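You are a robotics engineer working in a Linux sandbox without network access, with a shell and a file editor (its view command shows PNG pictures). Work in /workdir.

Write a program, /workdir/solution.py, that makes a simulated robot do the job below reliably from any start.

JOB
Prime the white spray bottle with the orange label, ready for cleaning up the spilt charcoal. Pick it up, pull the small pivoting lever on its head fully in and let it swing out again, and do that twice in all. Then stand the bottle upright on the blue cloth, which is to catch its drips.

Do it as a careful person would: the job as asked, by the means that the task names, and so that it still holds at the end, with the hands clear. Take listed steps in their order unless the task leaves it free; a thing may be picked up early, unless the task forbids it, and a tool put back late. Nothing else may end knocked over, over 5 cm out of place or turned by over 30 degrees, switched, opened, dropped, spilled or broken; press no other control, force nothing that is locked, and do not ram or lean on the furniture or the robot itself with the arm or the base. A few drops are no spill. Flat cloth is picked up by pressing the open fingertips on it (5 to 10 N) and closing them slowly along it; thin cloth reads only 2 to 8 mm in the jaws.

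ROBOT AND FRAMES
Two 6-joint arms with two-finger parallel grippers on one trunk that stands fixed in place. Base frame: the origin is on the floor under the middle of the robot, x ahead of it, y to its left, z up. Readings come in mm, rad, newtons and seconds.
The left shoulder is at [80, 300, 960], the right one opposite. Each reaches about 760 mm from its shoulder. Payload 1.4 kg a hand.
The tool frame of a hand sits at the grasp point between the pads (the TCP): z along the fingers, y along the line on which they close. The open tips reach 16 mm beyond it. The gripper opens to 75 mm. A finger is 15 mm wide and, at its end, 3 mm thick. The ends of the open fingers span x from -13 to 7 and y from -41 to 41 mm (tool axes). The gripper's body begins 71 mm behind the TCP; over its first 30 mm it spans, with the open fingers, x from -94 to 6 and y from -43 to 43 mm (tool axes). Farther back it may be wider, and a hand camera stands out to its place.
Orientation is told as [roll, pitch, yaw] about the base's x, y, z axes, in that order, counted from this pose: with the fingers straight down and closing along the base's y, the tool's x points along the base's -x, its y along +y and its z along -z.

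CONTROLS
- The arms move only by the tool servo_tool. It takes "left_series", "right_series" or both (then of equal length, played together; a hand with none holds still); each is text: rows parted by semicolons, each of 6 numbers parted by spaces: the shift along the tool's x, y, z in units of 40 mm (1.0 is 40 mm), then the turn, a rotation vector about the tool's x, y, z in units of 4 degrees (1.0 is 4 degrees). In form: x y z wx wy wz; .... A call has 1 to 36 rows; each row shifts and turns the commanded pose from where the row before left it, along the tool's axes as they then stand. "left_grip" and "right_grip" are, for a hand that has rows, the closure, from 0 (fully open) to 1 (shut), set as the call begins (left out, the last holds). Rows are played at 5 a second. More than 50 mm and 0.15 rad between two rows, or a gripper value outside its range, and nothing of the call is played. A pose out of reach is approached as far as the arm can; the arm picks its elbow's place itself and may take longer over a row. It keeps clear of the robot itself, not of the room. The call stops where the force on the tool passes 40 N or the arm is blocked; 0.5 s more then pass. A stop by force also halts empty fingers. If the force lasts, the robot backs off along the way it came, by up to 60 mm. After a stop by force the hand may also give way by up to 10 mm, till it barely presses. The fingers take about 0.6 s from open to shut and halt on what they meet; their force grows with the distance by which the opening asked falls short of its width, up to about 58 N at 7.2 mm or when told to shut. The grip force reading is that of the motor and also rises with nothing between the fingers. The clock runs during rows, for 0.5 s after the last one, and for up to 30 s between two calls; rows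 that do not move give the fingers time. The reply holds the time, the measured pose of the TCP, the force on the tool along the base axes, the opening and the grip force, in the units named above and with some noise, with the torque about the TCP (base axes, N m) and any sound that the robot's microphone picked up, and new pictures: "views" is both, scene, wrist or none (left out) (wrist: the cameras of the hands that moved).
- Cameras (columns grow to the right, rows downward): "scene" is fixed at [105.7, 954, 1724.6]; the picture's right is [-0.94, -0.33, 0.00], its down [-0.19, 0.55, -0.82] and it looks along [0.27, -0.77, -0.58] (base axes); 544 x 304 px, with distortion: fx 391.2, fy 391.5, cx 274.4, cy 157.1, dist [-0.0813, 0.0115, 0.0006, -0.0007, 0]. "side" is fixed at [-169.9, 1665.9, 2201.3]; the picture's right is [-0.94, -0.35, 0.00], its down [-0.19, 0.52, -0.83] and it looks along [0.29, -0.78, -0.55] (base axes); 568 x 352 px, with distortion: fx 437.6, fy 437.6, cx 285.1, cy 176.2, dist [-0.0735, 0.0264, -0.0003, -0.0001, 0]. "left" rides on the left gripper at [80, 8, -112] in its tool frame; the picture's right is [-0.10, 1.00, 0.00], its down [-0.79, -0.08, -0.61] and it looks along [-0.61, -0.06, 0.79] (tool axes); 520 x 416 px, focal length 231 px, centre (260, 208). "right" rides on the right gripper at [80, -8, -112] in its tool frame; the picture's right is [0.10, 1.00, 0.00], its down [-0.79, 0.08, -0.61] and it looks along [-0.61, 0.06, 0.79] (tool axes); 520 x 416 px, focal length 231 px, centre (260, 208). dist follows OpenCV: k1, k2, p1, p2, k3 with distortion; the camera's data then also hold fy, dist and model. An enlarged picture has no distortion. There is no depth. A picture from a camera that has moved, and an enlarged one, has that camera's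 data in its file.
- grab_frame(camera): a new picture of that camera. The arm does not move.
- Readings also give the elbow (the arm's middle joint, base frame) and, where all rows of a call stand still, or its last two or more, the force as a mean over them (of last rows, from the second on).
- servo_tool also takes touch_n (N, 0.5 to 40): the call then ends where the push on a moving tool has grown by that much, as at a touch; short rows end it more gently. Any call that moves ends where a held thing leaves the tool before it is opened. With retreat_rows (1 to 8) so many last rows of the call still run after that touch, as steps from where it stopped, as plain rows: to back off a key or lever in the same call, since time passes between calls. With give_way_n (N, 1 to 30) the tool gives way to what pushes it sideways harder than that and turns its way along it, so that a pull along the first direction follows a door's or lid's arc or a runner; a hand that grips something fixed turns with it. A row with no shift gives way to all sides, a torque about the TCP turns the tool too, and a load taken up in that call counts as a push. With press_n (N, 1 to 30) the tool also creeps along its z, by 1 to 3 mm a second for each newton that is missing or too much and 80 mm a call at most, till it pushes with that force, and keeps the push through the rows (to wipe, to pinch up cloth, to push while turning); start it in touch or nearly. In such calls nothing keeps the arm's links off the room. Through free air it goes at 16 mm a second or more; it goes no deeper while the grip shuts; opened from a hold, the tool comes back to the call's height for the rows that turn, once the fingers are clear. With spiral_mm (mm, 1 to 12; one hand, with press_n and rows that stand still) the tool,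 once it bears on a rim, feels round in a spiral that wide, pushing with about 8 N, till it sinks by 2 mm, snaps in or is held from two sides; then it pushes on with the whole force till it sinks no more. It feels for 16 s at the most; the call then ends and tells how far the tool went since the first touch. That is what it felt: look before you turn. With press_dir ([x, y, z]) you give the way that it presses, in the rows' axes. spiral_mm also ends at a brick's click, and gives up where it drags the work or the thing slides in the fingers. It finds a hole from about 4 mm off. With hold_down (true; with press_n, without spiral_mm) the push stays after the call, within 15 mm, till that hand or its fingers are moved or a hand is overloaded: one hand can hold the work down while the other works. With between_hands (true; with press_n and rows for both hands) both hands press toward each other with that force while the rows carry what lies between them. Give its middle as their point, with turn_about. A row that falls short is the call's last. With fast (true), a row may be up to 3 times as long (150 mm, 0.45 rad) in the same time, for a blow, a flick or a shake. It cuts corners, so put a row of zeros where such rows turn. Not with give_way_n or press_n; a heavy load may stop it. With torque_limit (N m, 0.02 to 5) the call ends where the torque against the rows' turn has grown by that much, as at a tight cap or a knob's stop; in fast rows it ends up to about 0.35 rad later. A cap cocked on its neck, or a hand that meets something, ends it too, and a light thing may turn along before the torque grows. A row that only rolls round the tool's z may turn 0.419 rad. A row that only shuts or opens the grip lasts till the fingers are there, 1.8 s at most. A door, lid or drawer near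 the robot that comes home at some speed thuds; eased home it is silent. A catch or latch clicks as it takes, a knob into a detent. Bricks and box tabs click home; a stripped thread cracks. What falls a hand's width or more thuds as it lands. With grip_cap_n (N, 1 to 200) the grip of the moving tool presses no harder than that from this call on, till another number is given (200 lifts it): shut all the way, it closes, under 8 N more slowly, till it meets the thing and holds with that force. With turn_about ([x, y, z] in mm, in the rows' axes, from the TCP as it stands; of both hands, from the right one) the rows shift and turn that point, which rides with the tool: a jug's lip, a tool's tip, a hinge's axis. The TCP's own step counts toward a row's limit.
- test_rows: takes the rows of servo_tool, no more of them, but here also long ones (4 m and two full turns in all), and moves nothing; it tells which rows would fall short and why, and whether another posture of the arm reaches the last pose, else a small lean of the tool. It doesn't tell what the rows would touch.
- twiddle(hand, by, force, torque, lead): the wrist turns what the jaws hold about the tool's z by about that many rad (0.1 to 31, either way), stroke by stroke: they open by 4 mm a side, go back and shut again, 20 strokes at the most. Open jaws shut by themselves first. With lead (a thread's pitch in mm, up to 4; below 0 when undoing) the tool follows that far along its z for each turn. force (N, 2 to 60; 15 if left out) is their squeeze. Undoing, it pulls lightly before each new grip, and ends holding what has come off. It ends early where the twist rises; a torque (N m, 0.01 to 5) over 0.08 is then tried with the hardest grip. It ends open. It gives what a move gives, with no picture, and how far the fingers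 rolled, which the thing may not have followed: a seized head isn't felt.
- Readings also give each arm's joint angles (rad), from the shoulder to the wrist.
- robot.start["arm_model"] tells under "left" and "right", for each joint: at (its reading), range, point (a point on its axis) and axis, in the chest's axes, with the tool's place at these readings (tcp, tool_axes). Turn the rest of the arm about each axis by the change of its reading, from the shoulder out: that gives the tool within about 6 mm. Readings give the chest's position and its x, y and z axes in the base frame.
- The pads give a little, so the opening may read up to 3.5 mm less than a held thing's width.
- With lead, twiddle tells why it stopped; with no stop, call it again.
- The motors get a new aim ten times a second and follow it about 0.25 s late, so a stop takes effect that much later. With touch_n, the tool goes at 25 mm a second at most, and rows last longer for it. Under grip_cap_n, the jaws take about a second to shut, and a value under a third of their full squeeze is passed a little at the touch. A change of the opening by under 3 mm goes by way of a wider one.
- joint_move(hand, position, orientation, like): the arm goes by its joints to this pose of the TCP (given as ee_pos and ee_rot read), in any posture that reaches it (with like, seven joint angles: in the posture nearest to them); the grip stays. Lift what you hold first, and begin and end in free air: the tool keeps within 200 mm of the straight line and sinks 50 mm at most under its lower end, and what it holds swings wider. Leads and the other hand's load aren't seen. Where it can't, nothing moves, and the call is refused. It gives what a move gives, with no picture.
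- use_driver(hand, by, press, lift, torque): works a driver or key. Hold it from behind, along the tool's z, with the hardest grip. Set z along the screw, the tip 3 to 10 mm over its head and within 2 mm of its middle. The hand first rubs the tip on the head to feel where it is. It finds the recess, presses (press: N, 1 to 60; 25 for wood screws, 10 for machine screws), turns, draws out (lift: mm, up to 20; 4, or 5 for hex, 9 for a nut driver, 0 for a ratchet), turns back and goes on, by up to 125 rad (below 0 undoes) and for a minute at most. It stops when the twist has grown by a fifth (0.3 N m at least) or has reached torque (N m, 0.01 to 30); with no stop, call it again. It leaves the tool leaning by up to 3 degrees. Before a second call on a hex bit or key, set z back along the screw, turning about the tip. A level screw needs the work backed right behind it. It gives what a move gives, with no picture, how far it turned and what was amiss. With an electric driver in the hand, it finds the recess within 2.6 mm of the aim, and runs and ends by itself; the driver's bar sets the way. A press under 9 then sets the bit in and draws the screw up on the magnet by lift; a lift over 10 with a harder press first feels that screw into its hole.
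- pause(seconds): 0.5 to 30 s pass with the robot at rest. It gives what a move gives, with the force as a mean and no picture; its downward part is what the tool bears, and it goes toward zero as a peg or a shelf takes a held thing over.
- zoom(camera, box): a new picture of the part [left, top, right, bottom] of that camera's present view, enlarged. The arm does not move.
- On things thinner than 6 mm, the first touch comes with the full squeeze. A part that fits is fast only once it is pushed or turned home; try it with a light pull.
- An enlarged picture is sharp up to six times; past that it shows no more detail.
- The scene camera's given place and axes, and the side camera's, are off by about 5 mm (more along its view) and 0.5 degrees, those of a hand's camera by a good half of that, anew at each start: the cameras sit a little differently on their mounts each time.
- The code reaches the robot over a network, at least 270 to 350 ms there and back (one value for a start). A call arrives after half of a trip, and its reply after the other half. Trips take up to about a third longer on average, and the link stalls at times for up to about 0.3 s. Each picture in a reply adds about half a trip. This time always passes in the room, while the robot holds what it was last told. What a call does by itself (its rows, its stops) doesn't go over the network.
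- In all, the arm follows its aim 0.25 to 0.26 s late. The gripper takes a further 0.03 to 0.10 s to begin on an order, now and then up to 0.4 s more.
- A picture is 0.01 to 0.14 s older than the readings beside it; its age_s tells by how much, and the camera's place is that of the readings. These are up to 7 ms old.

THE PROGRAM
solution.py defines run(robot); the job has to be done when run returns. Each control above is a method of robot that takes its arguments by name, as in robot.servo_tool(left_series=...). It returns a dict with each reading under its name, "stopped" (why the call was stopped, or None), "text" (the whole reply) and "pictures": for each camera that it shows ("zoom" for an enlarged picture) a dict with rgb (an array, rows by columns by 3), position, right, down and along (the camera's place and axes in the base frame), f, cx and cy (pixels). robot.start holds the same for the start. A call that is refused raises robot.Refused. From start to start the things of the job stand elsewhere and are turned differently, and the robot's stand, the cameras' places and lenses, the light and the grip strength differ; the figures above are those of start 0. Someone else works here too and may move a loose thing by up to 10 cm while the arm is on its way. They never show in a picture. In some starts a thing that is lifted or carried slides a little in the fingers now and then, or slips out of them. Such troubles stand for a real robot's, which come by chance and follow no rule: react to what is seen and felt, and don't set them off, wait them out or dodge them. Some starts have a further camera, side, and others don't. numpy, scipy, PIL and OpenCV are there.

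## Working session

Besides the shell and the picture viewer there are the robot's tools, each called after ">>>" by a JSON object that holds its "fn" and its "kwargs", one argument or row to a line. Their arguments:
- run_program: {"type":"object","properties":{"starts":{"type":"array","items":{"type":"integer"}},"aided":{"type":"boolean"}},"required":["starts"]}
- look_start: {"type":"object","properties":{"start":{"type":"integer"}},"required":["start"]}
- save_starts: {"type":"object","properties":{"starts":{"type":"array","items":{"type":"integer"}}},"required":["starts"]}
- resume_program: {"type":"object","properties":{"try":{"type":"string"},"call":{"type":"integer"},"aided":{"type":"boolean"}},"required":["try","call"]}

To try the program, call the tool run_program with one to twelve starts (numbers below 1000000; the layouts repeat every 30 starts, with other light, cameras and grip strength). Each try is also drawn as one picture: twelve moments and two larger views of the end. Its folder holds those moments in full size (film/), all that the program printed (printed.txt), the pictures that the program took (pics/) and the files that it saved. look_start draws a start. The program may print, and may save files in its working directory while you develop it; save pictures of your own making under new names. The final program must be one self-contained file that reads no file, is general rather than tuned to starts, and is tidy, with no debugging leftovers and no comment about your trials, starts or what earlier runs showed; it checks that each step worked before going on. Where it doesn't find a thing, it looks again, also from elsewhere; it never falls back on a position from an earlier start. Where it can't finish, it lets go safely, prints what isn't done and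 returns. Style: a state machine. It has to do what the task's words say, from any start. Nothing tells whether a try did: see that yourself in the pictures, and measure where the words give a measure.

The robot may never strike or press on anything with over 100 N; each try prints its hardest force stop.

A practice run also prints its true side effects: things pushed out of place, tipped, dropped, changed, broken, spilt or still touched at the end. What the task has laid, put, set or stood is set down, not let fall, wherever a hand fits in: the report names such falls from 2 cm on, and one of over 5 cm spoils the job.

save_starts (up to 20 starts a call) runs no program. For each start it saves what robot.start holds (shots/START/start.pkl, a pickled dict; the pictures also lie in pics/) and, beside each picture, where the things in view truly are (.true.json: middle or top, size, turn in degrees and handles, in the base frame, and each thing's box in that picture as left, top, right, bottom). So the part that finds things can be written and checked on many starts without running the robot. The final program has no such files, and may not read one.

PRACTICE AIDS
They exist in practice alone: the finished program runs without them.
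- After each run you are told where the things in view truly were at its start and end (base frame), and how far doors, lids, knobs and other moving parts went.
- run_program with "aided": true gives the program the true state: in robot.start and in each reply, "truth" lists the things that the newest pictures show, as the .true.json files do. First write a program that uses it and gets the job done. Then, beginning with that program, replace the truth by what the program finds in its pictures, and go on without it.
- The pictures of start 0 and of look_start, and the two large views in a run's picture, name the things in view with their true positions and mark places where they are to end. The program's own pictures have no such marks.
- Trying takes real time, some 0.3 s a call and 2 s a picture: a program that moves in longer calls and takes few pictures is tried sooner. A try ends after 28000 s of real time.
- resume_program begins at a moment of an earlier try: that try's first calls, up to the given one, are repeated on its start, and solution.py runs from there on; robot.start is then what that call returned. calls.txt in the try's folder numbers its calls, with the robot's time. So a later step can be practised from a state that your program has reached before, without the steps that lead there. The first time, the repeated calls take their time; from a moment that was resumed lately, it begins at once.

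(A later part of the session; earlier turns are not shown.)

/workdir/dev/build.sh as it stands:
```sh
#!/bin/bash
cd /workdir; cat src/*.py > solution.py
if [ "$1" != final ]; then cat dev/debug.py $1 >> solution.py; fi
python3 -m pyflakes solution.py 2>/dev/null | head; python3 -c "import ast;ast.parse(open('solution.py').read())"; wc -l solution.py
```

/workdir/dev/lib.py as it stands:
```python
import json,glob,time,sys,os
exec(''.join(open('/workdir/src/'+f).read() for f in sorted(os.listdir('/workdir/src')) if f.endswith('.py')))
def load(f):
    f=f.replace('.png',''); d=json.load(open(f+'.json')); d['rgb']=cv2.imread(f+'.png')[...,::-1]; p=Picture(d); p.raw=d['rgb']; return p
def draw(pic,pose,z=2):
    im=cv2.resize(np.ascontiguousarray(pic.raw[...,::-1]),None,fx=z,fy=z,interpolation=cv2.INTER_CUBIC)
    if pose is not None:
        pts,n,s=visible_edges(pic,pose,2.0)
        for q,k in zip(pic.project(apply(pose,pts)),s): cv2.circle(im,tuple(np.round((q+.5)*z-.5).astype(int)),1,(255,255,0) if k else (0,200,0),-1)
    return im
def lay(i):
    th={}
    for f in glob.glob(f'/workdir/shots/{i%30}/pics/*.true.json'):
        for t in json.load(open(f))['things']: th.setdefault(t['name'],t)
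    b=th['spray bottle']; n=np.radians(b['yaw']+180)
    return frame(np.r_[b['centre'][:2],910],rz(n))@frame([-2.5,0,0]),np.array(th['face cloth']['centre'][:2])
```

>>> {"fn": "run_program", "kwargs": {
  "starts": [1033,1034,1035,1036,1037,1038,1039,1040,1041],
  "aided": false
}}

```text
start 1033: the program ran to its end; ended at 89 s after 53 calls; force stops 0; side effects: none; picture: runs/036_start1033/film.png
truly, at the start (base frame, mm): spray bottle middle [471.0, -215.0, 1045.0], turned -49.0 degrees; spray bottle trigger middle [447.0, -188.0, 1135.0], turned to -0.0 degrees (shut 0.0, open 20.0); face cloth middle [572.0, 78.0, 913.0], its own corners [[441.0, 199.0, 913.0], [449.0, -44.0, 914.0], [695.0, -37.0, 913.0], [687.0, 205.0, 914.0]], 100% lying open; pill box's Monday lid middle [422.0, 446.0, 784.0], turned to -0.0 degrees (shut 0.0, open 125.0); pill box's Tuesday lid middle [448.0, 445.0, 784.0], turned to -0.0 degrees (shut 0.0, open 125.0); pill box's Wednesday lid middle [474.0, 443.0, 784.0], turned to -0.0 degrees (shut 0.0, open 125.0); pill box's Thursday lid middle [500.0, 441.0, 784.0], turned to -0.0 degrees (shut 0.0, open 125.0); pill box middle [500.0, 442.0, 771.0], turned -4.0 degrees; pill box's Friday lid middle [526.0, 439.0, 784.0], turned to -0.0 degrees (shut 0.0, open 125.0); pill box's Saturday lid middle [552.0, 437.0, 784.0], turned to -0.0 degrees (shut 0.0, open 125.0); pill box's Sunday lid middle [578.0, 436.0, 784.0], turned to -0.0 degrees (shut 0.0, open 125.0); kitchen scale tare button middle [450.0, 581.0, 779.0], slid to -0.0 (shut 0.0, open 2.0); kitchen scale middle [540.0, 630.0, 769.0], turned -94.0 degrees
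truly, at the end (base frame, mm): spray bottle middle [577.0, 76.0, 1048.0], turned 49.0 degrees; spray bottle trigger middle [556.0, 46.0, 1139.0], turned to -0.0 degrees (shut 0.0, open 20.0); face cloth middle [572.0, 79.0, 913.0], its own corners [[441.0, 199.0, 913.0], [449.0, -43.0, 914.0], [695.0, -37.0, 913.0], [687.0, 205.0, 914.0]], 100% lying open; pill box's Monday lid middle [422.0, 446.0, 784.0], turned to -0.0 degrees (shut 0.0, open 125.0); pill box's Tuesday lid middle [448.0, 445.0, 784.0], turned to -0.0 degrees (shut 0.0, open 125.0); pill box's Wednesday lid middle [474.0, 443.0, 784.0], turned to -0.0 degrees (shut 0.0, open 125.0); pill box's Thursday lid middle [500.0, 441.0, 784.0], turned to -0.0 degrees (shut 0.0, open 125.0); pill box's Friday lid middle [526.0, 439.0, 784.0], turned to -0.0 degrees (shut 0.0, open 125.0); pill box middle [500.0, 442.0, 771.0], turned -4.0 degrees
truly, parts that move: spray bottle trigger turns from 0 (shut) to 20 (open) degrees: -0 at the start, -0 to 20 on the way, -0 at the end; pill box's Monday lid turns from 0 (shut) to 125 (open) degrees: -0 at the start, -0 to -0 on the way, -0 at the end; pill box's Tuesday lid turns from 0 (shut) to 125 (open) degrees: -0 at the start, -0 to -0 on the way, -0 at the end; pill box's Wednesday lid turns from 0 (shut) to 125 (open) degrees: -0 at the start, -0 to -0 on the way, -0 at the end; pill box's Thursday lid turns from 0 (shut) to 125 (open) degrees: -0 at the start, -0 to -0 on the way, -0 at the end; pill box's Friday lid turns from 0 (shut) to 125 (open) degrees: -0 at the start, -0 to -0 on the way, -0 at the end; pill box's Saturday lid turns from 0 (shut) to 125 (open) degrees: -0 at the start, -0 to -0 on the way, -0 at the end; pill box's Sunday lid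 turns from 0 (shut) to 125 (open) degrees: -0 at the start, -0 to -0 on the way, -0 at the end
Done: the bottle is primed and stands on the cloth.

start 1034: the program ran to its end; ended at 84 s after 51 calls; force stops 0; side effects: none; picture: runs/036_start1034/film.png
truly, at the start (base frame, mm): spray bottle middle [640.0, -114.0, 1045.0], turned -1.0 degrees; spray bottle trigger middle [603.0, -113.0, 1135.0], turned to -0.0 degrees (shut 0.0, open 20.0); face cloth middle [522.0, 128.0, 913.0], its own corners [[391.0, 249.0, 913.0], [399.0, 6.0, 914.0], [645.0, 13.0, 913.0], [637.0, 255.0, 914.0]], 100% lying open; pill box's Monday lid middle [372.0, 496.0, 784.0], turned to -0.0 degrees (shut 0.0, open 125.0); pill box's Tuesday lid middle [398.0, 495.0, 784.0], turned to -0.0 degrees (shut 0.0, open 125.0); pill box's Wednesday lid middle [424.0, 493.0, 784.0], turned to -0.0 degrees (shut 0.0, open 125.0); pill box's Thursday lid middle [450.0, 491.0, 784.0], turned to -0.0 degrees (shut 0.0, open 125.0); pill box's Friday lid middle [476.0, 489.0, 784.0], turned to -0.0 degrees (shut 0.0, open 125.0); pill box middle [450.0, 492.0, 771.0], turned -4.0 degrees; pill box's Saturday lid middle [502.0, 487.0, 784.0], turned to -0.0 degrees (shut 0.0, open 125.0); pill box's Sunday lid middle [528.0, 486.0, 784.0], turned to -0.0 degrees (shut 0.0, open 125.0); kitchen scale tare button middle [400.0, 631.0, 779.0], slid to -0.0 (shut 0.0, open 2.0); top sink unit drawer middle [576.0, 52.0, 779.0], slid to 0.0 (shut 0.0, open 475.0)
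truly, at the end (base frame, mm): spray bottle middle [511.0, 134.0, 1048.0], turned 71.0 degrees; spray bottle trigger middle [503.0, 98.0, 1139.0], turned to -0.0 degrees (shut 0.0, open 20.0); face cloth middle [522.0, 128.0, 913.0], its own corners [[391.0, 249.0, 913.0], [399.0, 6.0, 914.0], [645.0, 13.0, 913.0], [637.0, 255.0, 914.0]], 100% lying open; pill box's Monday lid middle [372.0, 496.0, 784.0], turned to -0.0 degrees (shut 0.0, open 125.0); pill box's Tuesday lid middle [398.0, 495.0, 784.0], turned to -0.0 degrees (shut 0.0, open 125.0); pill box's Wednesday lid middle [424.0, 493.0, 784.0], turned to -0.0 degrees (shut 0.0, open 125.0); pill box's Thursday lid middle [450.0, 491.0, 784.0], turned to -0.0 degrees (shut 0.0, open 125.0); pill box's Friday lid middle [476.0, 489.0, 784.0], turned to -0.0 degrees (shut 0.0, open 125.0); pill box middle [450.0, 492.0, 771.0], turned -4.0 degrees; pill box's Saturday lid middle [502.0, 487.0, 784.0], turned to -0.0 degrees (shut 0.0, open 125.0); pill box's Sunday lid middle [528.0, 486.0, 784.0], turned to -0.0 degrees (shut 0.0, open 125.0)
truly, parts that move: spray bottle trigger turns from 0 (shut) to 20 (open) degrees: -0 at the start, -0 to 20 on the way, -0 at the end; pill box's Monday lid turns from 0 (shut) to 125 (open) degrees: -0 at the start, -0 to -0 on the way, -0 at the end; pill box's Tuesday lid turns from 0 (shut) to 125 (open) degrees: -0 at the start, -0 to -0 on the way, -0 at the end; pill box's Wednesday lid turns from 0 (shut) to 125 (open) degrees: -0 at the start, -0 to -0 on the way, -0 at the end; pill box's Thursday lid turns from 0 (shut) to 125 (open) degrees: -0 at the start, -0 to -0 on the way, -0 at the end; pill box's Friday lid turns from 0 (shut) to 125 (open) degrees: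 -0 at the start, -0 to -0 on the way, -0 at the end; pill box's Saturday lid turns from 0 (shut) to 125 (open) degrees: -0 at the start, -0 to -0 on the way, -0 at the end; pill box's Sunday lid turns from 0 (shut) to 125 (open) degrees: -0 at the start, -0 to -0 on the way, -0 at the end
Done: the bottle is primed and stands on the cloth.

start 1035: the program ran to its end; ended at 124 s after 76 calls; force stops 0; side effects: none; picture: runs/036_start1035/film.png
truly, at the start (base frame, mm): spray bottle middle [553.0, -285.0, 1045.0], turned -29.0 degrees; spray bottle trigger middle [521.0, -267.0, 1135.0], turned to -0.0 degrees (shut 0.0, open 20.0); face cloth middle [572.0, 78.0, 913.0], its own corners [[441.0, 199.0, 913.0], [449.0, -44.0, 914.0], [695.0, -37.0, 913.0], [687.0, 205.0, 914.0]], 100% lying open; pill box's Monday lid middle [422.0, 446.0, 784.0], turned to -0.0 degrees (shut 0.0, open 125.0); pill box's Tuesday lid middle [448.0, 445.0, 784.0], turned to -0.0 degrees (shut 0.0, open 125.0); pill box's Wednesday lid middle [474.0, 443.0, 784.0], turned to -0.0 degrees (shut 0.0, open 125.0); pill box's Thursday lid middle [500.0, 441.0, 784.0], turned to -0.0 degrees (shut 0.0, open 125.0); pill box middle [500.0, 442.0, 771.0], turned -4.0 degrees; pill box's Friday lid middle [526.0, 439.0, 784.0], turned to -0.0 degrees (shut 0.0, open 125.0); pill box's Saturday lid middle [552.0, 437.0, 784.0], turned to -0.0 degrees (shut 0.0, open 125.0); pill box's Sunday lid middle [578.0, 436.0, 784.0], turned to -0.0 degrees (shut 0.0, open 125.0); kitchen scale tare button middle [450.0, 581.0, 779.0], slid to -0.0 (shut 0.0, open 2.0); kitchen scale middle [540.0, 630.0, 769.0], turned -94.0 degrees; top sink unit drawer middle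 [626.0, 2.0, 779.0], slid to 0.0 (shut 0.0, open 475.0)
truly, at the end (base frame, mm): spray bottle middle [568.0, 60.0, 1048.0], turned 61.0 degrees; spray bottle trigger middle [550.0, 28.0, 1139.0], turned to -0.0 degrees (shut 0.0, open 20.0); face cloth middle [572.0, 79.0, 913.0], its own corners [[441.0, 199.0, 913.0], [451.0, -44.0, 914.0], [695.0, -37.0, 913.0], [687.0, 205.0, 914.0]], 100% lying open; pill box's Monday lid middle [422.0, 446.0, 784.0], turned to -0.0 degrees (shut 0.0, open 125.0); pill box's Tuesday lid middle [448.0, 445.0, 784.0], turned to -0.0 degrees (shut 0.0, open 125.0); pill box's Wednesday lid middle [474.0, 443.0, 784.0], turned to -0.0 degrees (shut 0.0, open 125.0); pill box's Thursday lid middle [500.0, 441.0, 784.0], turned to -0.0 degrees (shut 0.0, open 125.0); pill box's Friday lid middle [526.0, 439.0, 784.0], turned to -0.0 degrees (shut 0.0, open 125.0); pill box middle [500.0, 442.0, 771.0], turned -4.0 degrees
truly, parts that move: spray bottle trigger turns from 0 (shut) to 20 (open) degrees: -0 at the start, -0 to 20 on the way, -0 at the end; pill box's Monday lid turns from 0 (shut) to 125 (open) degrees: -0 at the start, -0 to -0 on the way, -0 at the end; pill box's Tuesday lid turns from 0 (shut) to 125 (open) degrees: -0 at the start, -0 to -0 on the way, -0 at the end; pill box's Wednesday lid turns from 0 (shut) to 125 (open) degrees: -0 at the start, -0 to -0 on the way, -0 at the end; pill box's Thursday lid turns from 0 (shut) to 125 (open) degrees: -0 at the start, -0 to -0 on the way, -0 at the end; pill box's Friday lid turns from 0 (shut) to 125 (open) degrees: -0 at the start, -0 to -0 on the way, -0 at the end; pill box's Saturday lid turns from 0 (shut) to 125 (open) degrees: -0 at the start,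 -0 to -0 on the way, -0 at the end; pill box's Sunday lid turns from 0 (shut) to 125 (open) degrees: -0 at the start, -0 to -0 on the way, -0 at the end
LIFT: the bottle has slid to the end of the grip
Done: the bottle is primed and stands on the cloth.

start 1036: the program ran to its end; ended at 102 s after 65 calls; force stops 0; side effects: none; picture: runs/036_start1036/film.png
truly, at the start (base frame, mm): spray bottle middle [558.0, -78.0, 1045.0], turned -34.0 degrees; spray bottle trigger middle [528.0, -57.0, 1135.0], turned to -0.0 degrees (shut 0.0, open 20.0); face cloth middle [572.0, 128.0, 913.0], its own corners [[441.0, 249.0, 913.0], [449.0, 6.0, 914.0], [695.0, 13.0, 913.0], [687.0, 255.0, 914.0]], 100% lying open; pill box's Monday lid middle [422.0, 496.0, 784.0], turned to -0.0 degrees (shut 0.0, open 125.0); pill box's Tuesday lid middle [448.0, 495.0, 784.0], turned to -0.0 degrees (shut 0.0, open 125.0); pill box's Wednesday lid middle [474.0, 493.0, 784.0], turned to -0.0 degrees (shut 0.0, open 125.0); pill box's Thursday lid middle [500.0, 491.0, 784.0], turned to -0.0 degrees (shut 0.0, open 125.0); pill box middle [500.0, 492.0, 771.0], turned -4.0 degrees; pill box's Friday lid middle [526.0, 489.0, 784.0], turned to -0.0 degrees (shut 0.0, open 125.0); pill box's Saturday lid middle [552.0, 487.0, 784.0], turned to -0.0 degrees (shut 0.0, open 125.0); pill box's Sunday lid middle [578.0, 486.0, 784.0], turned to -0.0 degrees (shut 0.0, open 125.0); top sink unit drawer middle [626.0, 52.0, 779.0], slid to 0.0 (shut 0.0, open 475.0)
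truly, at the end (base frame, mm): spray bottle middle [577.0, 125.0, 1048.0], turned -61.0 degrees; spray bottle trigger middle [560.0, 157.0, 1139.0], turned to -0.0 degrees (shut 0.0, open 20.0); face cloth middle [572.0, 128.0, 913.0], its own corners [[441.0, 249.0, 913.0], [449.0, 6.0, 914.0], [695.0, 12.0, 913.0], [687.0, 255.0, 914.0]], 100% lying open; pill box's Monday lid middle [422.0, 496.0, 784.0], turned to -0.0 degrees (shut 0.0, open 125.0); pill box's Tuesday lid middle [448.0, 495.0, 784.0], turned to -0.0 degrees (shut 0.0, open 125.0)
truly, parts that move: spray bottle trigger turns from 0 (shut) to 20 (open) degrees: -0 at the start, -0 to 20 on the way, -0 at the end; pill box's Monday lid turns from 0 (shut) to 125 (open) degrees: -0 at the start, -0 to -0 on the way, -0 at the end; pill box's Tuesday lid turns from 0 (shut) to 125 (open) degrees: -0 at the start, -0 to -0 on the way, -0 at the end; pill box's Wednesday lid turns from 0 (shut) to 125 (open) degrees: -0 at the start, -0 to -0 on the way, -0 at the end; pill box's Thursday lid turns from 0 (shut) to 125 (open) degrees: -0 at the start, -0 to -0 on the way, -0 at the end; pill box's Friday lid turns from 0 (shut) to 125 (open) degrees: -0 at the start, -0 to -0 on the way, -0 at the end; pill box's Saturday lid turns from 0 (shut) to 125 (open) degrees: -0 at the start, -0 to -0 on the way, -0 at the end; pill box's Sunday lid turns from 0 (shut) to 125 (open) degrees: -0 at the start, -0 to -0 on the way, -0 at the end
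Done: the bottle is primed and stands on the cloth.

start 1037: the program ran to its end; ended at 228 s after 172 calls; force stops 0; side effects: none; picture: runs/036_start1037/film.png
truly, at the start (base frame, mm): spray bottle middle [524.0, -162.0, 1045.0], turned 22.0 degrees; spray bottle trigger middle [490.0, -176.0, 1135.0], turned to -0.0 degrees (shut 0.0, open 20.0); face cloth middle [572.0, 128.0, 913.0], its own corners [[441.0, 249.0, 913.0], [449.0, 6.0, 914.0], [695.0, 13.0, 913.0], [687.0, 255.0, 914.0]], 100% lying open; pill box's Monday lid middle [422.0, 496.0, 784.0], turned to -0.0 degrees (shut 0.0, open 125.0); pill box's Tuesday lid middle [448.0, 495.0, 784.0], turned to -0.0 degrees (shut 0.0, open 125.0); pill box's Wednesday lid middle [474.0, 493.0, 784.0], turned to -0.0 degrees (shut 0.0, open 125.0); pill box's Thursday lid middle [500.0, 491.0, 784.0], turned to -0.0 degrees (shut 0.0, open 125.0); pill box middle [500.0, 492.0, 771.0], turned -4.0 degrees; pill box's Friday lid middle [526.0, 489.0, 784.0], turned to -0.0 degrees (shut 0.0, open 125.0); pill box's Saturday lid middle [552.0, 487.0, 784.0], turned to -0.0 degrees (shut 0.0, open 125.0); pill box's Sunday lid middle [578.0, 486.0, 784.0], turned to -0.0 degrees (shut 0.0, open 125.0); top sink unit drawer middle [626.0, 52.0, 779.0], slid to 0.0 (shut 0.0, open 475.0)
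truly, at the end (base frame, mm): spray bottle middle [524.0, -162.0, 1045.0], turned 22.0 degrees; spray bottle trigger middle [490.0, -176.0, 1135.0], turned to -0.0 degrees (shut 0.0, open 20.0); face cloth middle [572.0, 128.0, 913.0], its own corners [[441.0, 249.0, 913.0], [449.0, 6.0, 914.0], [695.0, 13.0, 913.0], [687.0, 255.0, 914.0]], 100% lying open; pill box's Monday lid middle [422.0, 496.0, 784.0], turned to -0.0 degrees (shut 0.0, open 125.0); pill box's Tuesday lid middle [448.0, 495.0, 784.0], turned to -0.0 degrees (shut 0.0, open 125.0); pill box's Wednesday lid middle [474.0, 493.0, 784.0], turned to -0.0 degrees (shut 0.0, open 125.0); pill box's Thursday lid middle [500.0, 491.0, 784.0], turned to -0.0 degrees (shut 0.0, open 125.0); pill box's Friday lid middle [526.0, 489.0, 784.0], turned to -0.0 degrees (shut 0.0, open 125.0); pill box middle [500.0, 492.0, 771.0], turned -4.0 degrees; pill box's Saturday lid middle [552.0, 487.0, 784.0], turned to -0.0 degrees (shut 0.0, open 125.0)
truly, parts that move: spray bottle trigger turns from 0 (shut) to 20 (open) degrees: -0 at the start, -0 to -0 on the way, -0 at the end; pill box's Monday lid turns from 0 (shut) to 125 (open) degrees: -0 at the start, -0 to -0 on the way, -0 at the end; pill box's Tuesday lid turns from 0 (shut) to 125 (open) degrees: -0 at the start, -0 to -0 on the way, -0 at the end; pill box's Wednesday lid turns from 0 (shut) to 125 (open) degrees: -0 at the start, -0 to -0 on the way, -0 at the end; pill box's Thursday lid turns from 0 (shut) to 125 (open) degrees: -0 at the start, -0 to -0 on the way, -0 at the end; pill box's Friday lid turns from 0 (shut) to 125 (open) degrees: -0 at the start, -0 to -0 on the way, -0 at the end; pill box's Saturday lid turns from 0 (shut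) to 125 (open) degrees: -0 at the start, -0 to -0 on the way, -0 at the end; pill box's Sunday lid turns from 0 (shut) to 125 (open) degrees: -0 at the start, -0 to -0 on the way, -0 at the end
PICK: the right camera does not show the bottle where it was
PICK: the right camera does not show the bottle where it was
PICK: the right camera does not show the bottle where it was
PICK: the right camera does not show the bottle where it was
PICK: the right camera does not show the bottle where it was
PICK: the right camera does not show the bottle where it was
PICK: the right camera does not show the bottle where it was
PICK: the right camera does not show the bottle where it was
PICK: the right camera does not show the bottle where it was
PICK: the right camera does not show the bottle where it was
PICK: the right camera does not show the bottle where it was
PICK: the right camera does not show the bottle where it was
Not done: the lever was pulled 0 of 2 times.
Not done: the bottle was not stood on the cloth.

start 1038: the program ran to its end; ended at 85 s after 49 calls; force stops 0; side effects: none; picture: runs/036_start1038/film.png
truly, at the start (base frame, mm): spray bottle middle [502.0, -53.0, 1045.0], turned -175.0 degrees; spray bottle trigger middle [539.0, -50.0, 1135.0], turned to -0.0 degrees (shut 0.0, open 20.0); face cloth middle [522.0, 178.0, 913.0], its own corners [[391.0, 299.0, 913.0], [399.0, 56.0, 914.0], [645.0, 63.0, 913.0], [637.0, 305.0, 914.0]], 100% lying open; pill box's Monday lid middle [372.0, 546.0, 784.0], turned to -0.0 degrees (shut 0.0, open 125.0); pill box's Tuesday lid middle [398.0, 545.0, 784.0], turned to -0.0 degrees (shut 0.0, open 125.0); pill box's Wednesday lid middle [424.0, 543.0, 784.0], turned to -0.0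 degrees (shut 0.0, open 125.0); pill box's Thursday lid middle [450.0, 541.0, 784.0], turned to -0.0 degrees (shut 0.0, open 125.0); pill box's Friday lid middle [476.0, 539.0, 784.0], turned to -0.0 degrees (shut 0.0, open 125.0); pill box middle [450.0, 542.0, 771.0], turned -4.0 degrees; pill box's Saturday lid middle [502.0, 537.0, 784.0], turned to -0.0 degrees (shut 0.0, open 125.0); pill box's Sunday lid middle [528.0, 536.0, 784.0], turned to -0.0 degrees (shut 0.0, open 125.0); top sink unit drawer middle [576.0, 102.0, 779.0], slid to 0.0 (shut 0.0, open 475.0)
truly, at the end (base frame, mm): spray bottle middle [517.0, 165.0, 1048.0], turned 130.0 degrees; spray bottle trigger middle [541.0, 137.0, 1139.0], turned to -0.0 degrees (shut 0.0, open 20.0); face cloth middle [522.0, 178.0, 913.0], its own corners [[391.0, 299.0, 913.0], [399.0, 56.0, 914.0], [645.0, 63.0, 913.0], [637.0, 305.0, 914.0]], 100% lying open; pill box's Monday lid middle [372.0, 546.0, 784.0], turned to -0.0 degrees (shut 0.0, open 125.0); pill box's Tuesday lid middle [398.0, 545.0, 784.0], turned to -0.0 degrees (shut 0.0, open 125.0); pill box's Wednesday lid middle [424.0, 543.0, 784.0], turned to -0.0 degrees (shut 0.0, open 125.0); pill box's Thursday lid middle [450.0, 541.0, 784.0], turned to -0.0 degrees (shut 0.0, open 125.0); pill box's Friday lid middle [476.0, 539.0, 784.0], turned to -0.0 degrees (shut 0.0, open 125.0)
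truly, parts that move: spray bottle trigger turns from 0 (shut) to 20 (open) degrees: -0 at the start, -0 to 20 on the way, -0 at the end; pill box's Monday lid turns from 0 (shut) to 125 (open) degrees: -0 at the start, -0 to -0 on the way, -0 at the end; pill box's Tuesday lid turns from 0 (shut) to 125 (open) degrees: -0 at the start, -0 to -0 on the way, -0 at the end; pill box's Wednesday lid turns from 0 (shut) to 125 (open) degrees: -0 at the start, -0 to -0 on the way, -0 at the end; pill box's Thursday lid turns from 0 (shut) to 125 (open) degrees: -0 at the start, -0 to -0 on the way, -0 at the end; pill box's Friday lid turns from 0 (shut) to 125 (open) degrees: -0 at the start, -0 to -0 on the way, -0 at the end; pill box's Saturday lid turns from 0 (shut) to 125 (open) degrees: -0 at the start, -0 to -0 on the way, -0 at the end; pill box's Sunday lid turns from 0 (shut) to 125 (open) degrees: -0 at the start, -0 to -0 on the way, -0 at the end
Done: the bottle is primed and stands on the cloth.

start 1039: the program ran to its end; ended at 133 s after 77 calls; force stops 0; side effects: none; picture: runs/036_start1039/film.png
truly, at the start (base frame, mm): spray bottle middle [580.0, -153.0, 1045.0], turned -32.0 degrees; spray bottle trigger middle [549.0, -134.0, 1135.0], turned to -0.0 degrees (shut 0.0, open 20.0); face cloth middle [572.0, 178.0, 913.0], its own corners [[441.0, 299.0, 913.0], [449.0, 56.0, 914.0], [695.0, 63.0, 913.0], [687.0, 305.0, 914.0]], 100% lying open; pill box's Monday lid middle [422.0, 546.0, 784.0], turned to -0.0 degrees (shut 0.0, open 125.0); pill box's Tuesday lid middle [448.0, 545.0, 784.0], turned to -0.0 degrees (shut 0.0, open 125.0); pill box's Wednesday lid middle [474.0, 543.0, 784.0], turned to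 -0.0 degrees (shut 0.0, open 125.0); pill box's Thursday lid middle [500.0, 541.0, 784.0], turned to -0.0 degrees (shut 0.0, open 125.0); pill box middle [500.0, 542.0, 771.0], turned -4.0 degrees; pill box's Friday lid middle [526.0, 539.0, 784.0], turned to -0.0 degrees (shut 0.0, open 125.0); pill box's Saturday lid middle [552.0, 537.0, 784.0], turned to -0.0 degrees (shut 0.0, open 125.0); pill box's Sunday lid middle [578.0, 536.0, 784.0], turned to -0.0 degrees (shut 0.0, open 125.0); top sink unit drawer middle [626.0, 102.0, 779.0], slid to 0.0 (shut 0.0, open 475.0)
truly, at the end (base frame, mm): spray bottle middle [568.0, 173.0, 1048.0], turned 19.0 degrees; spray bottle trigger middle [533.0, 161.0, 1139.0], turned to -0.0 degrees (shut 0.0, open 20.0); face cloth middle [572.0, 178.0, 913.0], its own corners [[441.0, 299.0, 913.0], [449.0, 56.0, 914.0], [695.0, 62.0, 913.0], [687.0, 305.0, 914.0]], 100% lying open
truly, parts that move: spray bottle trigger turns from 0 (shut) to 20 (open) degrees: -0 at the start, -0 to 20 on the way, -0 at the end; pill box's Monday lid turns from 0 (shut) to 125 (open) degrees: -0 at the start, -0 to -0 on the way, -0 at the end; pill box's Tuesday lid turns from 0 (shut) to 125 (open) degrees: -0 at the start, -0 to -0 on the way, -0 at the end; pill box's Wednesday lid turns from 0 (shut) to 125 (open) degrees: -0 at the start, -0 to -0 on the way, -0 at the end; pill box's Thursday lid turns from 0 (shut) to 125 (open) degrees: -0 at the start, -0 to -0 on the way, -0 at the end; pill box's Friday lid turns from 0 (shut) to 125 (open) degrees: -0 at the start, -0 to -0 on the way, -0 at the end; pill box's Saturday lid turns from 0 (shut) to 125 (open) degrees: -0 at the start, -0 to -0 on the way, -0 at the end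; pill box's Sunday lid turns from 0 (shut) to 125 (open) degrees: -0 at the start, -0 to -0 on the way, -0 at the end
Done: the bottle is primed and stands on the cloth.

start 1040: the program ran to its end; ended at 131 s after 75 calls; force stops 0; side effects: none; picture: runs/036_start1040/film.png
truly, at the start (base frame, mm): spray bottle middle [502.0, -191.0, 1045.0], turned -1.0 degrees; spray bottle trigger middle [466.0, -190.0, 1135.0], turned to -0.0 degrees (shut 0.0, open 20.0); face cloth middle [622.0, 178.0, 913.0], its own corners [[491.0, 299.0, 913.0], [499.0, 56.0, 914.0], [745.0, 63.0, 913.0], [737.0, 305.0, 914.0]], 100% lying open; pill box's Monday lid middle [472.0, 546.0, 784.0], turned to -0.0 degrees (shut 0.0, open 125.0); pill box's Tuesday lid middle [498.0, 545.0, 784.0], turned to -0.0 degrees (shut 0.0, open 125.0); pill box's Wednesday lid middle [524.0, 543.0, 784.0], turned to -0.0 degrees (shut 0.0, open 125.0); pill box's Thursday lid middle [550.0, 541.0, 784.0], turned to -0.0 degrees (shut 0.0, open 125.0); pill box middle [550.0, 542.0, 771.0], turned -4.0 degrees; pill box's Friday lid middle [576.0, 539.0, 784.0], turned to -0.0 degrees (shut 0.0, open 125.0); pill box's Saturday lid middle [602.0, 537.0, 784.0], turned to -0.0 degrees (shut 0.0, open 125.0); pill box's Sunday lid middle [628.0, 536.0, 784.0], turned to -0.0 degrees (shut 0.0, open 125.0); top sink unit drawer middle [676.0, 102.0, 779.0], slid to 0.0 (shut 0.0, open 475.0)
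truly, at the end (base frame, mm): spray bottle middle [622.0, 178.0, 1048.0], turned 18.0 degrees; spray bottle trigger middle [587.0, 166.0, 1139.0], turned to -0.0 degrees (shut 0.0, open 20.0); face cloth middle [622.0, 178.0, 913.0], its own corners [[491.0, 299.0, 913.0], [499.0, 57.0, 914.0], [745.0, 63.0, 913.0], [737.0, 305.0, 914.0]], 100% lying open
truly, parts that move: spray bottle trigger turns from 0 (shut) to 20 (open) degrees: -0 at the start, -0 to 20 on the way, -0 at the end; pill box's Monday lid turns from 0 (shut) to 125 (open) degrees: -0 at the start, -0 to -0 on the way, -0 at the end; pill box's Tuesday lid turns from 0 (shut) to 125 (open) degrees: -0 at the start, -0 to -0 on the way, -0 at the end; pill box's Wednesday lid turns from 0 (shut) to 125 (open) degrees: -0 at the start, -0 to -0 on the way, -0 at the end; pill box's Thursday lid turns from 0 (shut) to 125 (open) degrees: -0 at the start, -0 to -0 on the way, -0 at the end; pill box's Friday lid turns from 0 (shut) to 125 (open) degrees: -0 at the start, -0 to -0 on the way, -0 at the end; pill box's Saturday lid turns from 0 (shut) to 125 (open) degrees: -0 at the start, -0 to -0 on the way, -0 at the end; pill box's Sunday lid turns from 0 (shut) to 125 (open) degrees: -0 at the start, -0 to -0 on the way, -0 at the end
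Done: the bottle is primed and stands on the cloth.

start 1041: the program ran to its end; ended at 95 s after 65 calls; force stops 0; side effects: none; picture: runs/036_start1041/film.png
truly, at the start (base frame, mm): spray bottle middle [707.0, -132.0, 1045.0], turned -151.0 degrees; spray bottle trigger middle [739.0, -114.0, 1135.0], turned to -0.0 degrees (shut 0.0, open 20.0); face cloth middle [522.0, 128.0, 913.0], its own corners [[391.0, 249.0, 913.0], [399.0, 6.0, 914.0], [645.0, 13.0, 913.0], [637.0, 255.0, 914.0]], 100% lying open; pill box's Monday lid middle [372.0, 496.0, 784.0], turned to -0.0 degrees (shut 0.0, open 125.0); pill box's Tuesday lid middle [398.0, 495.0, 784.0], turned to -0.0 degrees (shut 0.0, open 125.0); pill box's Wednesday lid middle [424.0, 493.0, 784.0], turned to -0.0 degrees (shut 0.0, open 125.0); pill box's Thursday lid middle [450.0, 491.0, 784.0], turned to -0.0 degrees (shut 0.0, open 125.0); pill box's Friday lid middle [476.0, 489.0, 784.0], turned to -0.0 degrees (shut 0.0, open 125.0); pill box middle [450.0, 492.0, 771.0], turned -4.0 degrees; pill box's Saturday lid middle [502.0, 487.0, 784.0], turned to -0.0 degrees (shut 0.0, open 125.0); pill box's Sunday lid middle [528.0, 486.0, 784.0], turned to -0.0 degrees (shut 0.0, open 125.0); kitchen scale tare button middle [400.0, 631.0, 779.0], slid to -0.0 (shut 0.0, open 2.0); top sink unit drawer middle [576.0, 52.0, 779.0], slid to 0.0 (shut 0.0, open 475.0)
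truly, at the end (base frame, mm): spray bottle middle [519.0, 124.0, 1049.0], turned -108.0 degrees; spray bottle trigger middle [531.0, 156.0, 1140.0], turned to -0.0 degrees (shut 0.0, open 20.0); face cloth middle [522.0, 128.0, 913.0], its own corners [[391.0, 249.0, 913.0], [399.0, 6.0, 914.0], [645.0, 13.0, 913.0], [637.0, 255.0, 914.0]], 100% lying open; pill box's Wednesday lid middle [424.0, 493.0, 784.0], turned to -0.0 degrees (shut 0.0, open 125.0); pill box's Thursday lid middle [450.0, 491.0, 784.0], turned to -0.0 degrees (shut 0.0, open 125.0); pill box's Friday lid middle [476.0, 489.0, 784.0], turned to -0.0 degrees (shut 0.0, open 125.0); pill box middle [450.0, 492.0, 771.0], turned -4.0 degrees; pill box's Saturday lid middle [502.0, 487.0, 784.0], turned to -0.0 degrees (shut 0.0, open 125.0)
truly, parts that move: spray bottle trigger turns from 0 (shut) to 20 (open) degrees: -0 at the start, -0 to 20 on the way, -0 at the end; pill box's Monday lid turns from 0 (shut) to 125 (open) degrees: -0 at the start, -0 to -0 on the way, -0 at the end; pill box's Tuesday lid turns from 0 (shut) to 125 (open) degrees: -0 at the start, -0 to -0 on the way, -0 at the end; pill box's Wednesday lid turns from 0 (shut) to 125 (open) degrees: -0 at the start, -0 to -0 on the way, -0 at the end; pill box's Thursday lid turns from 0 (shut) to 125 (open) degrees: -0 at the start, -0 to -0 on the way, -0 at the end; pill box's Friday lid turns from 0 (shut) to 125 (open) degrees: -0 at the start, -0 to -0 on the way, -0 at the end; pill box's Saturday lid turns from 0 (shut) to 125 (open) degrees: -0 at the start, -0 to -0 on the way, -0 at the end; pill box's Sunday lid turns from 0 (shut) to 125 (open) degrees: -0 at the start, -0 to -0 on the way, -0 at the end
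Done: the bottle is primed and stands on the cloth.
```

```bash
cd /workdir && ls runs/036_start1037/pics | grep png | head -30 | tr '\n' ' '; sed -n 1,34p runs/036_start1037/calls.txt | tr '\n' ';'
python3 - <<'E'
import cv2,glob,numpy as np
fs=sorted(glob.glob('/workdir/runs/036_start1037/pics/*right.png'))[:6]; print(fs)
ims=[cv2.imread(f) for f in fs]
cv2.imwrite('/workdir/dev/v.png',np.vstack([np.hstack(ims[:3]),np.hstack(ims[3:6])]))
E
```

```text
000_left.png 000_right.png 000_scene.png 000_side.png 007_scene.png 008_side.png 009_zoom.png 011_right.png 014_right.png 016_right.png 019_right.png 024_scene.png 025_side.png 026_zoom.png 028_right.png 031_right.png 033_right.png 035_right.png 040_scene.png 041_side.png 042_zoom.png 044_right.png 047_right.png 049_right.png 051_right.png 056_scene.png 057_side.png 058_zoom.png 060_right.png 063_right.png 1 3.1 s servo_tool;2 6.4 s servo_tool;3 8.4 s servo_tool;4 11.7 s servo_tool;5 12.1 s grab_frame;6 12.6 s grab_frame;7 14.2 s zoom;8 16.8 s servo_tool;9 17.1 s grab_frame;10 19.2 s servo_tool;11 19.5 s grab_frame;12 21.4 s servo_tool;13 21.8 s grab_frame;14 23.4 s servo_tool;15 23.8 s grab_frame;16 25.6 s servo_tool;17 28.3 s servo_tool;18 30.1 s servo_tool;19 30.5 s grab_frame;20 31.0 s grab_frame;21 32.3 s zoom;22 34.8 s servo_tool;23 35.2 s grab_frame;24 37.2 s servo_tool;25 37.5 s grab_frame;26 39.4 s servo_tool;27 39.8 s grab_frame;28 41.5 s servo_tool;29 41.8 s grab_frame;30 43.6 s servo_tool;31 46.3 s servo_tool;32 48.1 s servo_tool;33 48.5 s grab_frame;34 49.0 s grab_frame;['/workdir/runs/036_start1037/pics/000_right.png', '/workdir/runs/036_start1037/pics/011_right.png', '/workdir/runs/036_start1037/pics/014_right.png', '/workdir/runs/036_start1037/pics/016_right.png', '/workdir/runs/036_start1037/pics/019_right.png',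 '/workdir/runs/036_start1037/pics/028_right.png']
```

View /workdir/dev/v.png

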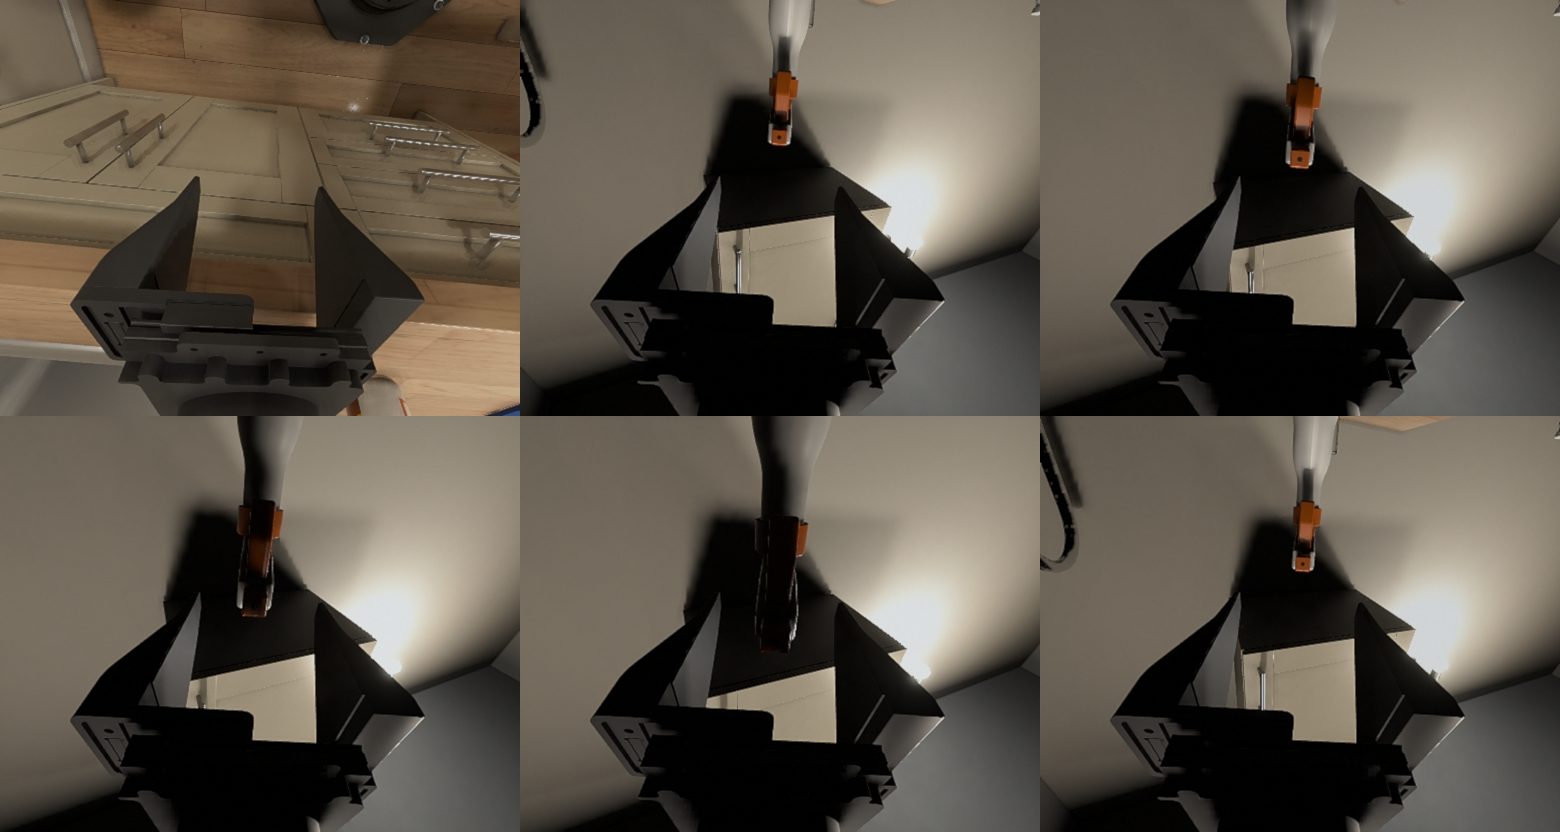

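```bash
cd /workdir && cat dev/t_sights.py dev/t_track.py; cat > dev/x_short.py <<'E'
MOST_ROUNDS=2
E
dev/build.sh dev/x_short.py; python3 - <<'E'
import cv2,numpy as np
im=cv2.imread('/workdir/runs/036_start1037/pics/019_right.png')[...,::-1]
for y in (110,130,160,190,225): print(y,[tuple(int(v) for v in im[y,x]) for x in range(228,292,6)])
c=im[40:260,190:330].astype(float); c=(255*(c/255)**0.4).astype(np.uint8)
cv2.imwrite('/workdir/dev/v.png',cv2.resize(c[...,::-1],None,fx=3,fy=3,interpolation=cv2.INTER_CUBIC))
E
```

```text
exec(open('/workdir/dev/lib.py').read())
import pickle
def hand_pics(run):
    fs=sorted(glob.glob(f'/workdir/runs/{run}/pics/*_left.png')+glob.glob(f'/workdir/runs/{run}/pics/*_right.png'))
    return [f for f in fs if not os.path.basename(f).startswith('000')]
def sights(run):
    return list(zip(hand_pics(run),pickle.load(open(f'/workdir/runs/{run}/sights.pkl','rb'))))
if __name__=='__main__':
    run=sys.argv[1]; S=sights(run); ims=[]
    for k in map(int,sys.argv[2:]):
        f,(n,g,p,s)=S[k]; im=draw(load(f),p,1.5); cv2.putText(im,'%s #%d %.2f'%(os.path.basename(f),n,s),(5,20),0,0.6,(255,0,255),2); ims.append(im)
    while len(ims)%2: ims.append(ims[0]*0)
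    cv2.imwrite('/workdir/dev/v.png',np.vstack([np.hstack(ims[i:i+2]) for i in range(0,len(ims),2)]))
exec(open('/workdir/dev/t_sights.py').read().split("if __name__")[0])
from multiprocessing import Pool
def one(run):
    out=[]; prev=None
    for f,(n,g,p,s) in sights(run):
        pic=load(f)
        first=prev is None or prev[0]!=f[-9:] or n-prev[1]>2
        chained=not first and apart(g,prev[3])[0]<0.01
        guess=prev[2] if chained else g
        if first and norm(apply(g,COLLAR_PLACE)-pic.eye)>200: r=track(pic,guess,60,FIRST_DOUBT,(0,-0.3,0.3))
        else: r=track(pic,guess,25,NEXT_DOUBT)
        d=apply(r.pose,COLLAR_PLACE)-apply(guess,COLLAR_PLACE)
        out.append((run,n,s,r.support,norm(d) if chained else np.nan,apart(r.pose,guess)[1]/DEG if chained else np.nan,norm(apply(r.pose,COLLAR_PLACE)-apply(p,COLLAR_PLACE))))
        prev=(f[-9:],n,r.pose,p)
    return out
if __name__=='__main__':
    runs=sorted(os.path.basename(os.path.dirname(f)) for pat in (sys.argv[1:] or ['01[35]*']) for f in glob.glob('/workdir/runs/%s/sights.pkl'%pat))
    R=Pool(os.cpu_count()).map(one,runs)
    for r in R:
        a=np.array([x[2:] for x in r]); print(r[0][0],len(r),'sup old %.2f new %.2f min %s'%(a[:,0].mean(),a[:,1].mean(),np.round(np.sort(a[:,1])[:3],2)),'jump %.1f max %.1f ang %.2f max %.1f'%(np.nanmean(a[:,2]),np.nanmax(a[:,2]),np.nanmean(a[:,3]),np.nanmax(a[:,3])),'diff max %.1f'%a[:,4].max())
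    a=np.array([x[2:] for r in R for x in r]); print('ALL',np.round(np.nanmean(a,0),3))
1277 solution.py
110 [(5, 5, 3), (16, 13, 10), (11, 7, 5), (5, 2, 1), (5, 2, 0), (6, 2, 1), (5, 2, 1), (6, 3, 1), (23, 4, 0), (104, 55, 27), (137, 113, 96)]
130 [(4, 4, 2), (12, 9, 6), (8, 5, 3), (5, 2, 1), (5, 2, 0), (4, 0, 1), (4, 1, 0), (7, 2, 0), (66, 34, 18), (113, 58, 29), (122, 113, 99)]
160 [(3, 2, 1), (3, 3, 2), (31, 28, 24), (43, 40, 36), (4, 1, 1), (4, 1, 1), (5, 3, 2), (7, 1, 0), (36, 33, 30), (5, 4, 4), (22, 19, 17)]
190 [(3, 3, 1), (2, 1, 0), (5, 5, 3), (2, 2, 1), (2, 2, 1), (3, 1, 2), (2, 1, 1), (4, 3, 2), (59, 55, 50), (9, 8, 7), (12, 10, 9)]
225 [(8, 7, 6), (8, 6, 5), (33, 31, 28), (4, 2, 1), (2, 2, 1), (1, 1, 0), (5, 2, 1), (72, 70, 68), (19, 16, 13), (20, 17, 15), (21, 19, 16)]
```

View /workdir/dev/v.png

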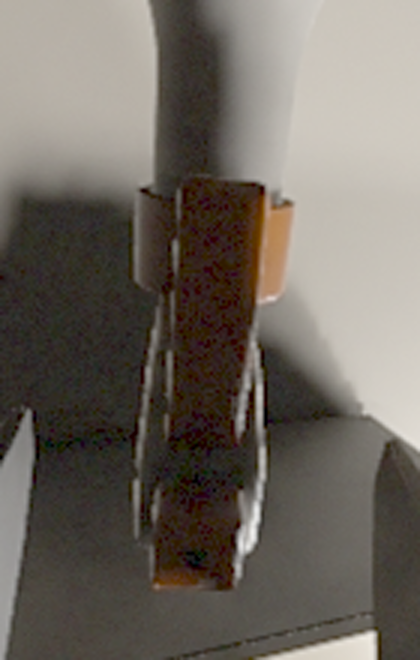

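>>> {"fn": "run_program", "kwargs": {
  "starts": [1037],
  "aided": true
}}

```text
start 1037: the program ran to its end; ended at 86 s after 51 calls; force stops 0; side effects: none; picture: runs/037_start1037/film.png
truly, at the start (base frame, mm): spray bottle middle [524.0, -162.0, 1045.0], turned 22.0 degrees; spray bottle trigger middle [490.0, -176.0, 1135.0], turned to -0.0 degrees (shut 0.0, open 20.0); face cloth middle [572.0, 128.0, 913.0], its own corners [[441.0, 249.0, 913.0], [449.0, 6.0, 914.0], [695.0, 13.0, 913.0], [687.0, 255.0, 914.0]], 100% lying open; pill box's Monday lid middle [422.0, 496.0, 784.0], turned to -0.0 degrees (shut 0.0, open 125.0); pill box's Tuesday lid middle [448.0, 495.0, 784.0], turned to -0.0 degrees (shut 0.0, open 125.0); pill box's Wednesday lid middle [474.0, 493.0, 784.0], turned to -0.0 degrees (shut 0.0, open 125.0); pill box's Thursday lid middle [500.0, 491.0, 784.0], turned to -0.0 degrees (shut 0.0, open 125.0); pill box middle [500.0, 492.0, 771.0], turned -4.0 degrees; pill box's Friday lid middle [526.0, 489.0, 784.0], turned to -0.0 degrees (shut 0.0, open 125.0); pill box's Saturday lid middle [552.0, 487.0, 784.0], turned to -0.0 degrees (shut 0.0, open 125.0); pill box's Sunday lid middle [578.0, 486.0, 784.0], turned to -0.0 degrees (shut 0.0, open 125.0); top sink unit drawer middle [626.0, 52.0, 779.0], slid to 0.0 (shut 0.0, open 475.0)
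truly, at the end (base frame, mm): spray bottle middle [561.0, 120.0, 1048.0], turned 39.0 degrees; spray bottle trigger middle [531.0, 96.0, 1138.0], turned to -0.0 degrees (shut 0.0, open 20.0); face cloth middle [572.0, 129.0, 913.0], its own corners [[441.0, 249.0, 913.0], [450.0, 7.0, 914.0], [695.0, 13.0, 913.0], [687.0, 255.0, 914.0]], 100% lying open; pill box's Monday lid middle [422.0, 496.0, 784.0], turned to -0.0 degrees (shut 0.0, open 125.0); pill box's Tuesday lid middle [448.0, 495.0, 784.0], turned to -0.0 degrees (shut 0.0, open 125.0); pill box's Wednesday lid middle [474.0, 493.0, 784.0], turned to -0.0 degrees (shut 0.0, open 125.0); pill box's Thursday lid middle [500.0, 491.0, 784.0], turned to -0.0 degrees (shut 0.0, open 125.0); pill box's Friday lid middle [526.0, 489.0, 784.0], turned to -0.0 degrees (shut 0.0, open 125.0); pill box middle [500.0, 492.0, 771.0], turned -4.0 degrees
truly, parts that move: spray bottle trigger turns from 0 (shut) to 20 (open) degrees: -0 at the start, -0 to 20 on the way, -0 at the end; pill box's Monday lid turns from 0 (shut) to 125 (open) degrees: -0 at the start, -0 to -0 on the way, -0 at the end; pill box's Tuesday lid turns from 0 (shut) to 125 (open) degrees: -0 at the start, -0 to -0 on the way, -0 at the end; pill box's Wednesday lid turns from 0 (shut) to 125 (open) degrees: -0 at the start, -0 to -0 on the way, -0 at the end; pill box's Thursday lid turns from 0 (shut) to 125 (open) degrees: -0 at the start, -0 to -0 on the way, -0 at the end; pill box's Friday lid turns from 0 (shut) to 125 (open) degrees: -0 at the start, -0 to -0 on the way, -0 at the end; pill box's Saturday lid turns from 0 (shut) to 125 (open) degrees: -0 at the start, -0 to -0 on the way, -0 at the end; pill box's Sunday lid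 turns from 0 (shut) to 125 (open) degrees: -0 at the start, -0 to -0 on the way, -0 at the end
Done: the bottle is primed and stands on the cloth.
```

```bash
cd /workdir && python3 dev/summ2.py 037; grep -E "^[A-Z]|sight" runs/037_start1037/log.txt | cut -c1-70 | head -32; python3 dev/t_sights.py 037_start1037 3 4 5 6; python3 -c "
import cv2; im=cv2.imread('/workdir/dev/v.png'); cv2.imwrite('/workdir/dev/v.png',cv2.resize(im,None,fx=.7,fy=.7,interpolation=cv2.INTER_AREA))"
```

```text
037_start1037 re su pi li pu de su
     sup [0.59 0.6 ] turn 4 lead 11.4 F 16 trig ['20.0@69', '20.0@69'] grips 23.8(1 -1 250) 51.4(16 -4 205) 51.7(16 -4 205)
READY bottle None cloth None
SURVEY bottle [530 -174 910 yaw -166 tilt 0.1 0.0] cloth None
PICK bottle [527 -157 918 yaw -158 tilt -0.1 0.1] cloth 574 127
  #9 sight 0.94 moved -7 0 0 / 2.6
  #11 sight 0.88 moved 1 -2 -1 / 0.5
  #13 sight 0.87 moved 4 -1 -0 / 0.3
  #15 sight 0.83 moved 0 -1 -1 / 1.0
  #17 sight 0.60 moved -1 -2 -1 / 0.5
LIFT bottle [530 -159 916 yaw -156 tilt -1.4 -0.5] cloth 574 127
  #20 sight 0.60 moved -0 0 -4 / 0.8
PUMP bottle [550 -49 988 yaw -111 tilt -0.9 -1.2] cloth 574 127
  #22 sight 0.84 moved -18 10 18 / 4.3
  #24 sight 0.85 moved 2 0 -2 / 0.4
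  #26 sight 0.82 moved -0 -1 -2 / 0.9
  #28 sight 0.76 moved -0 -1 -1 / 1.2
  #30 sight 0.77 moved -2 -1 -1 / 0.2
  #32 sight 0.68 moved 1 2 -3 / 0.8
  #35 sight 0.71 moved -0 0 -1 / 0.3
  #38 sight 0.69 moved -1 -0 -2 / 0.7
DELIVER bottle [537 -59 999 yaw -111 tilt -2.2 3.4] cloth 574 127
  #41 sight 0.59 moved -1 -0 0 / 0.3
SURVEY bottle [569 126 923 yaw -140 tilt -2.5 -1.5] cloth 574 127
```

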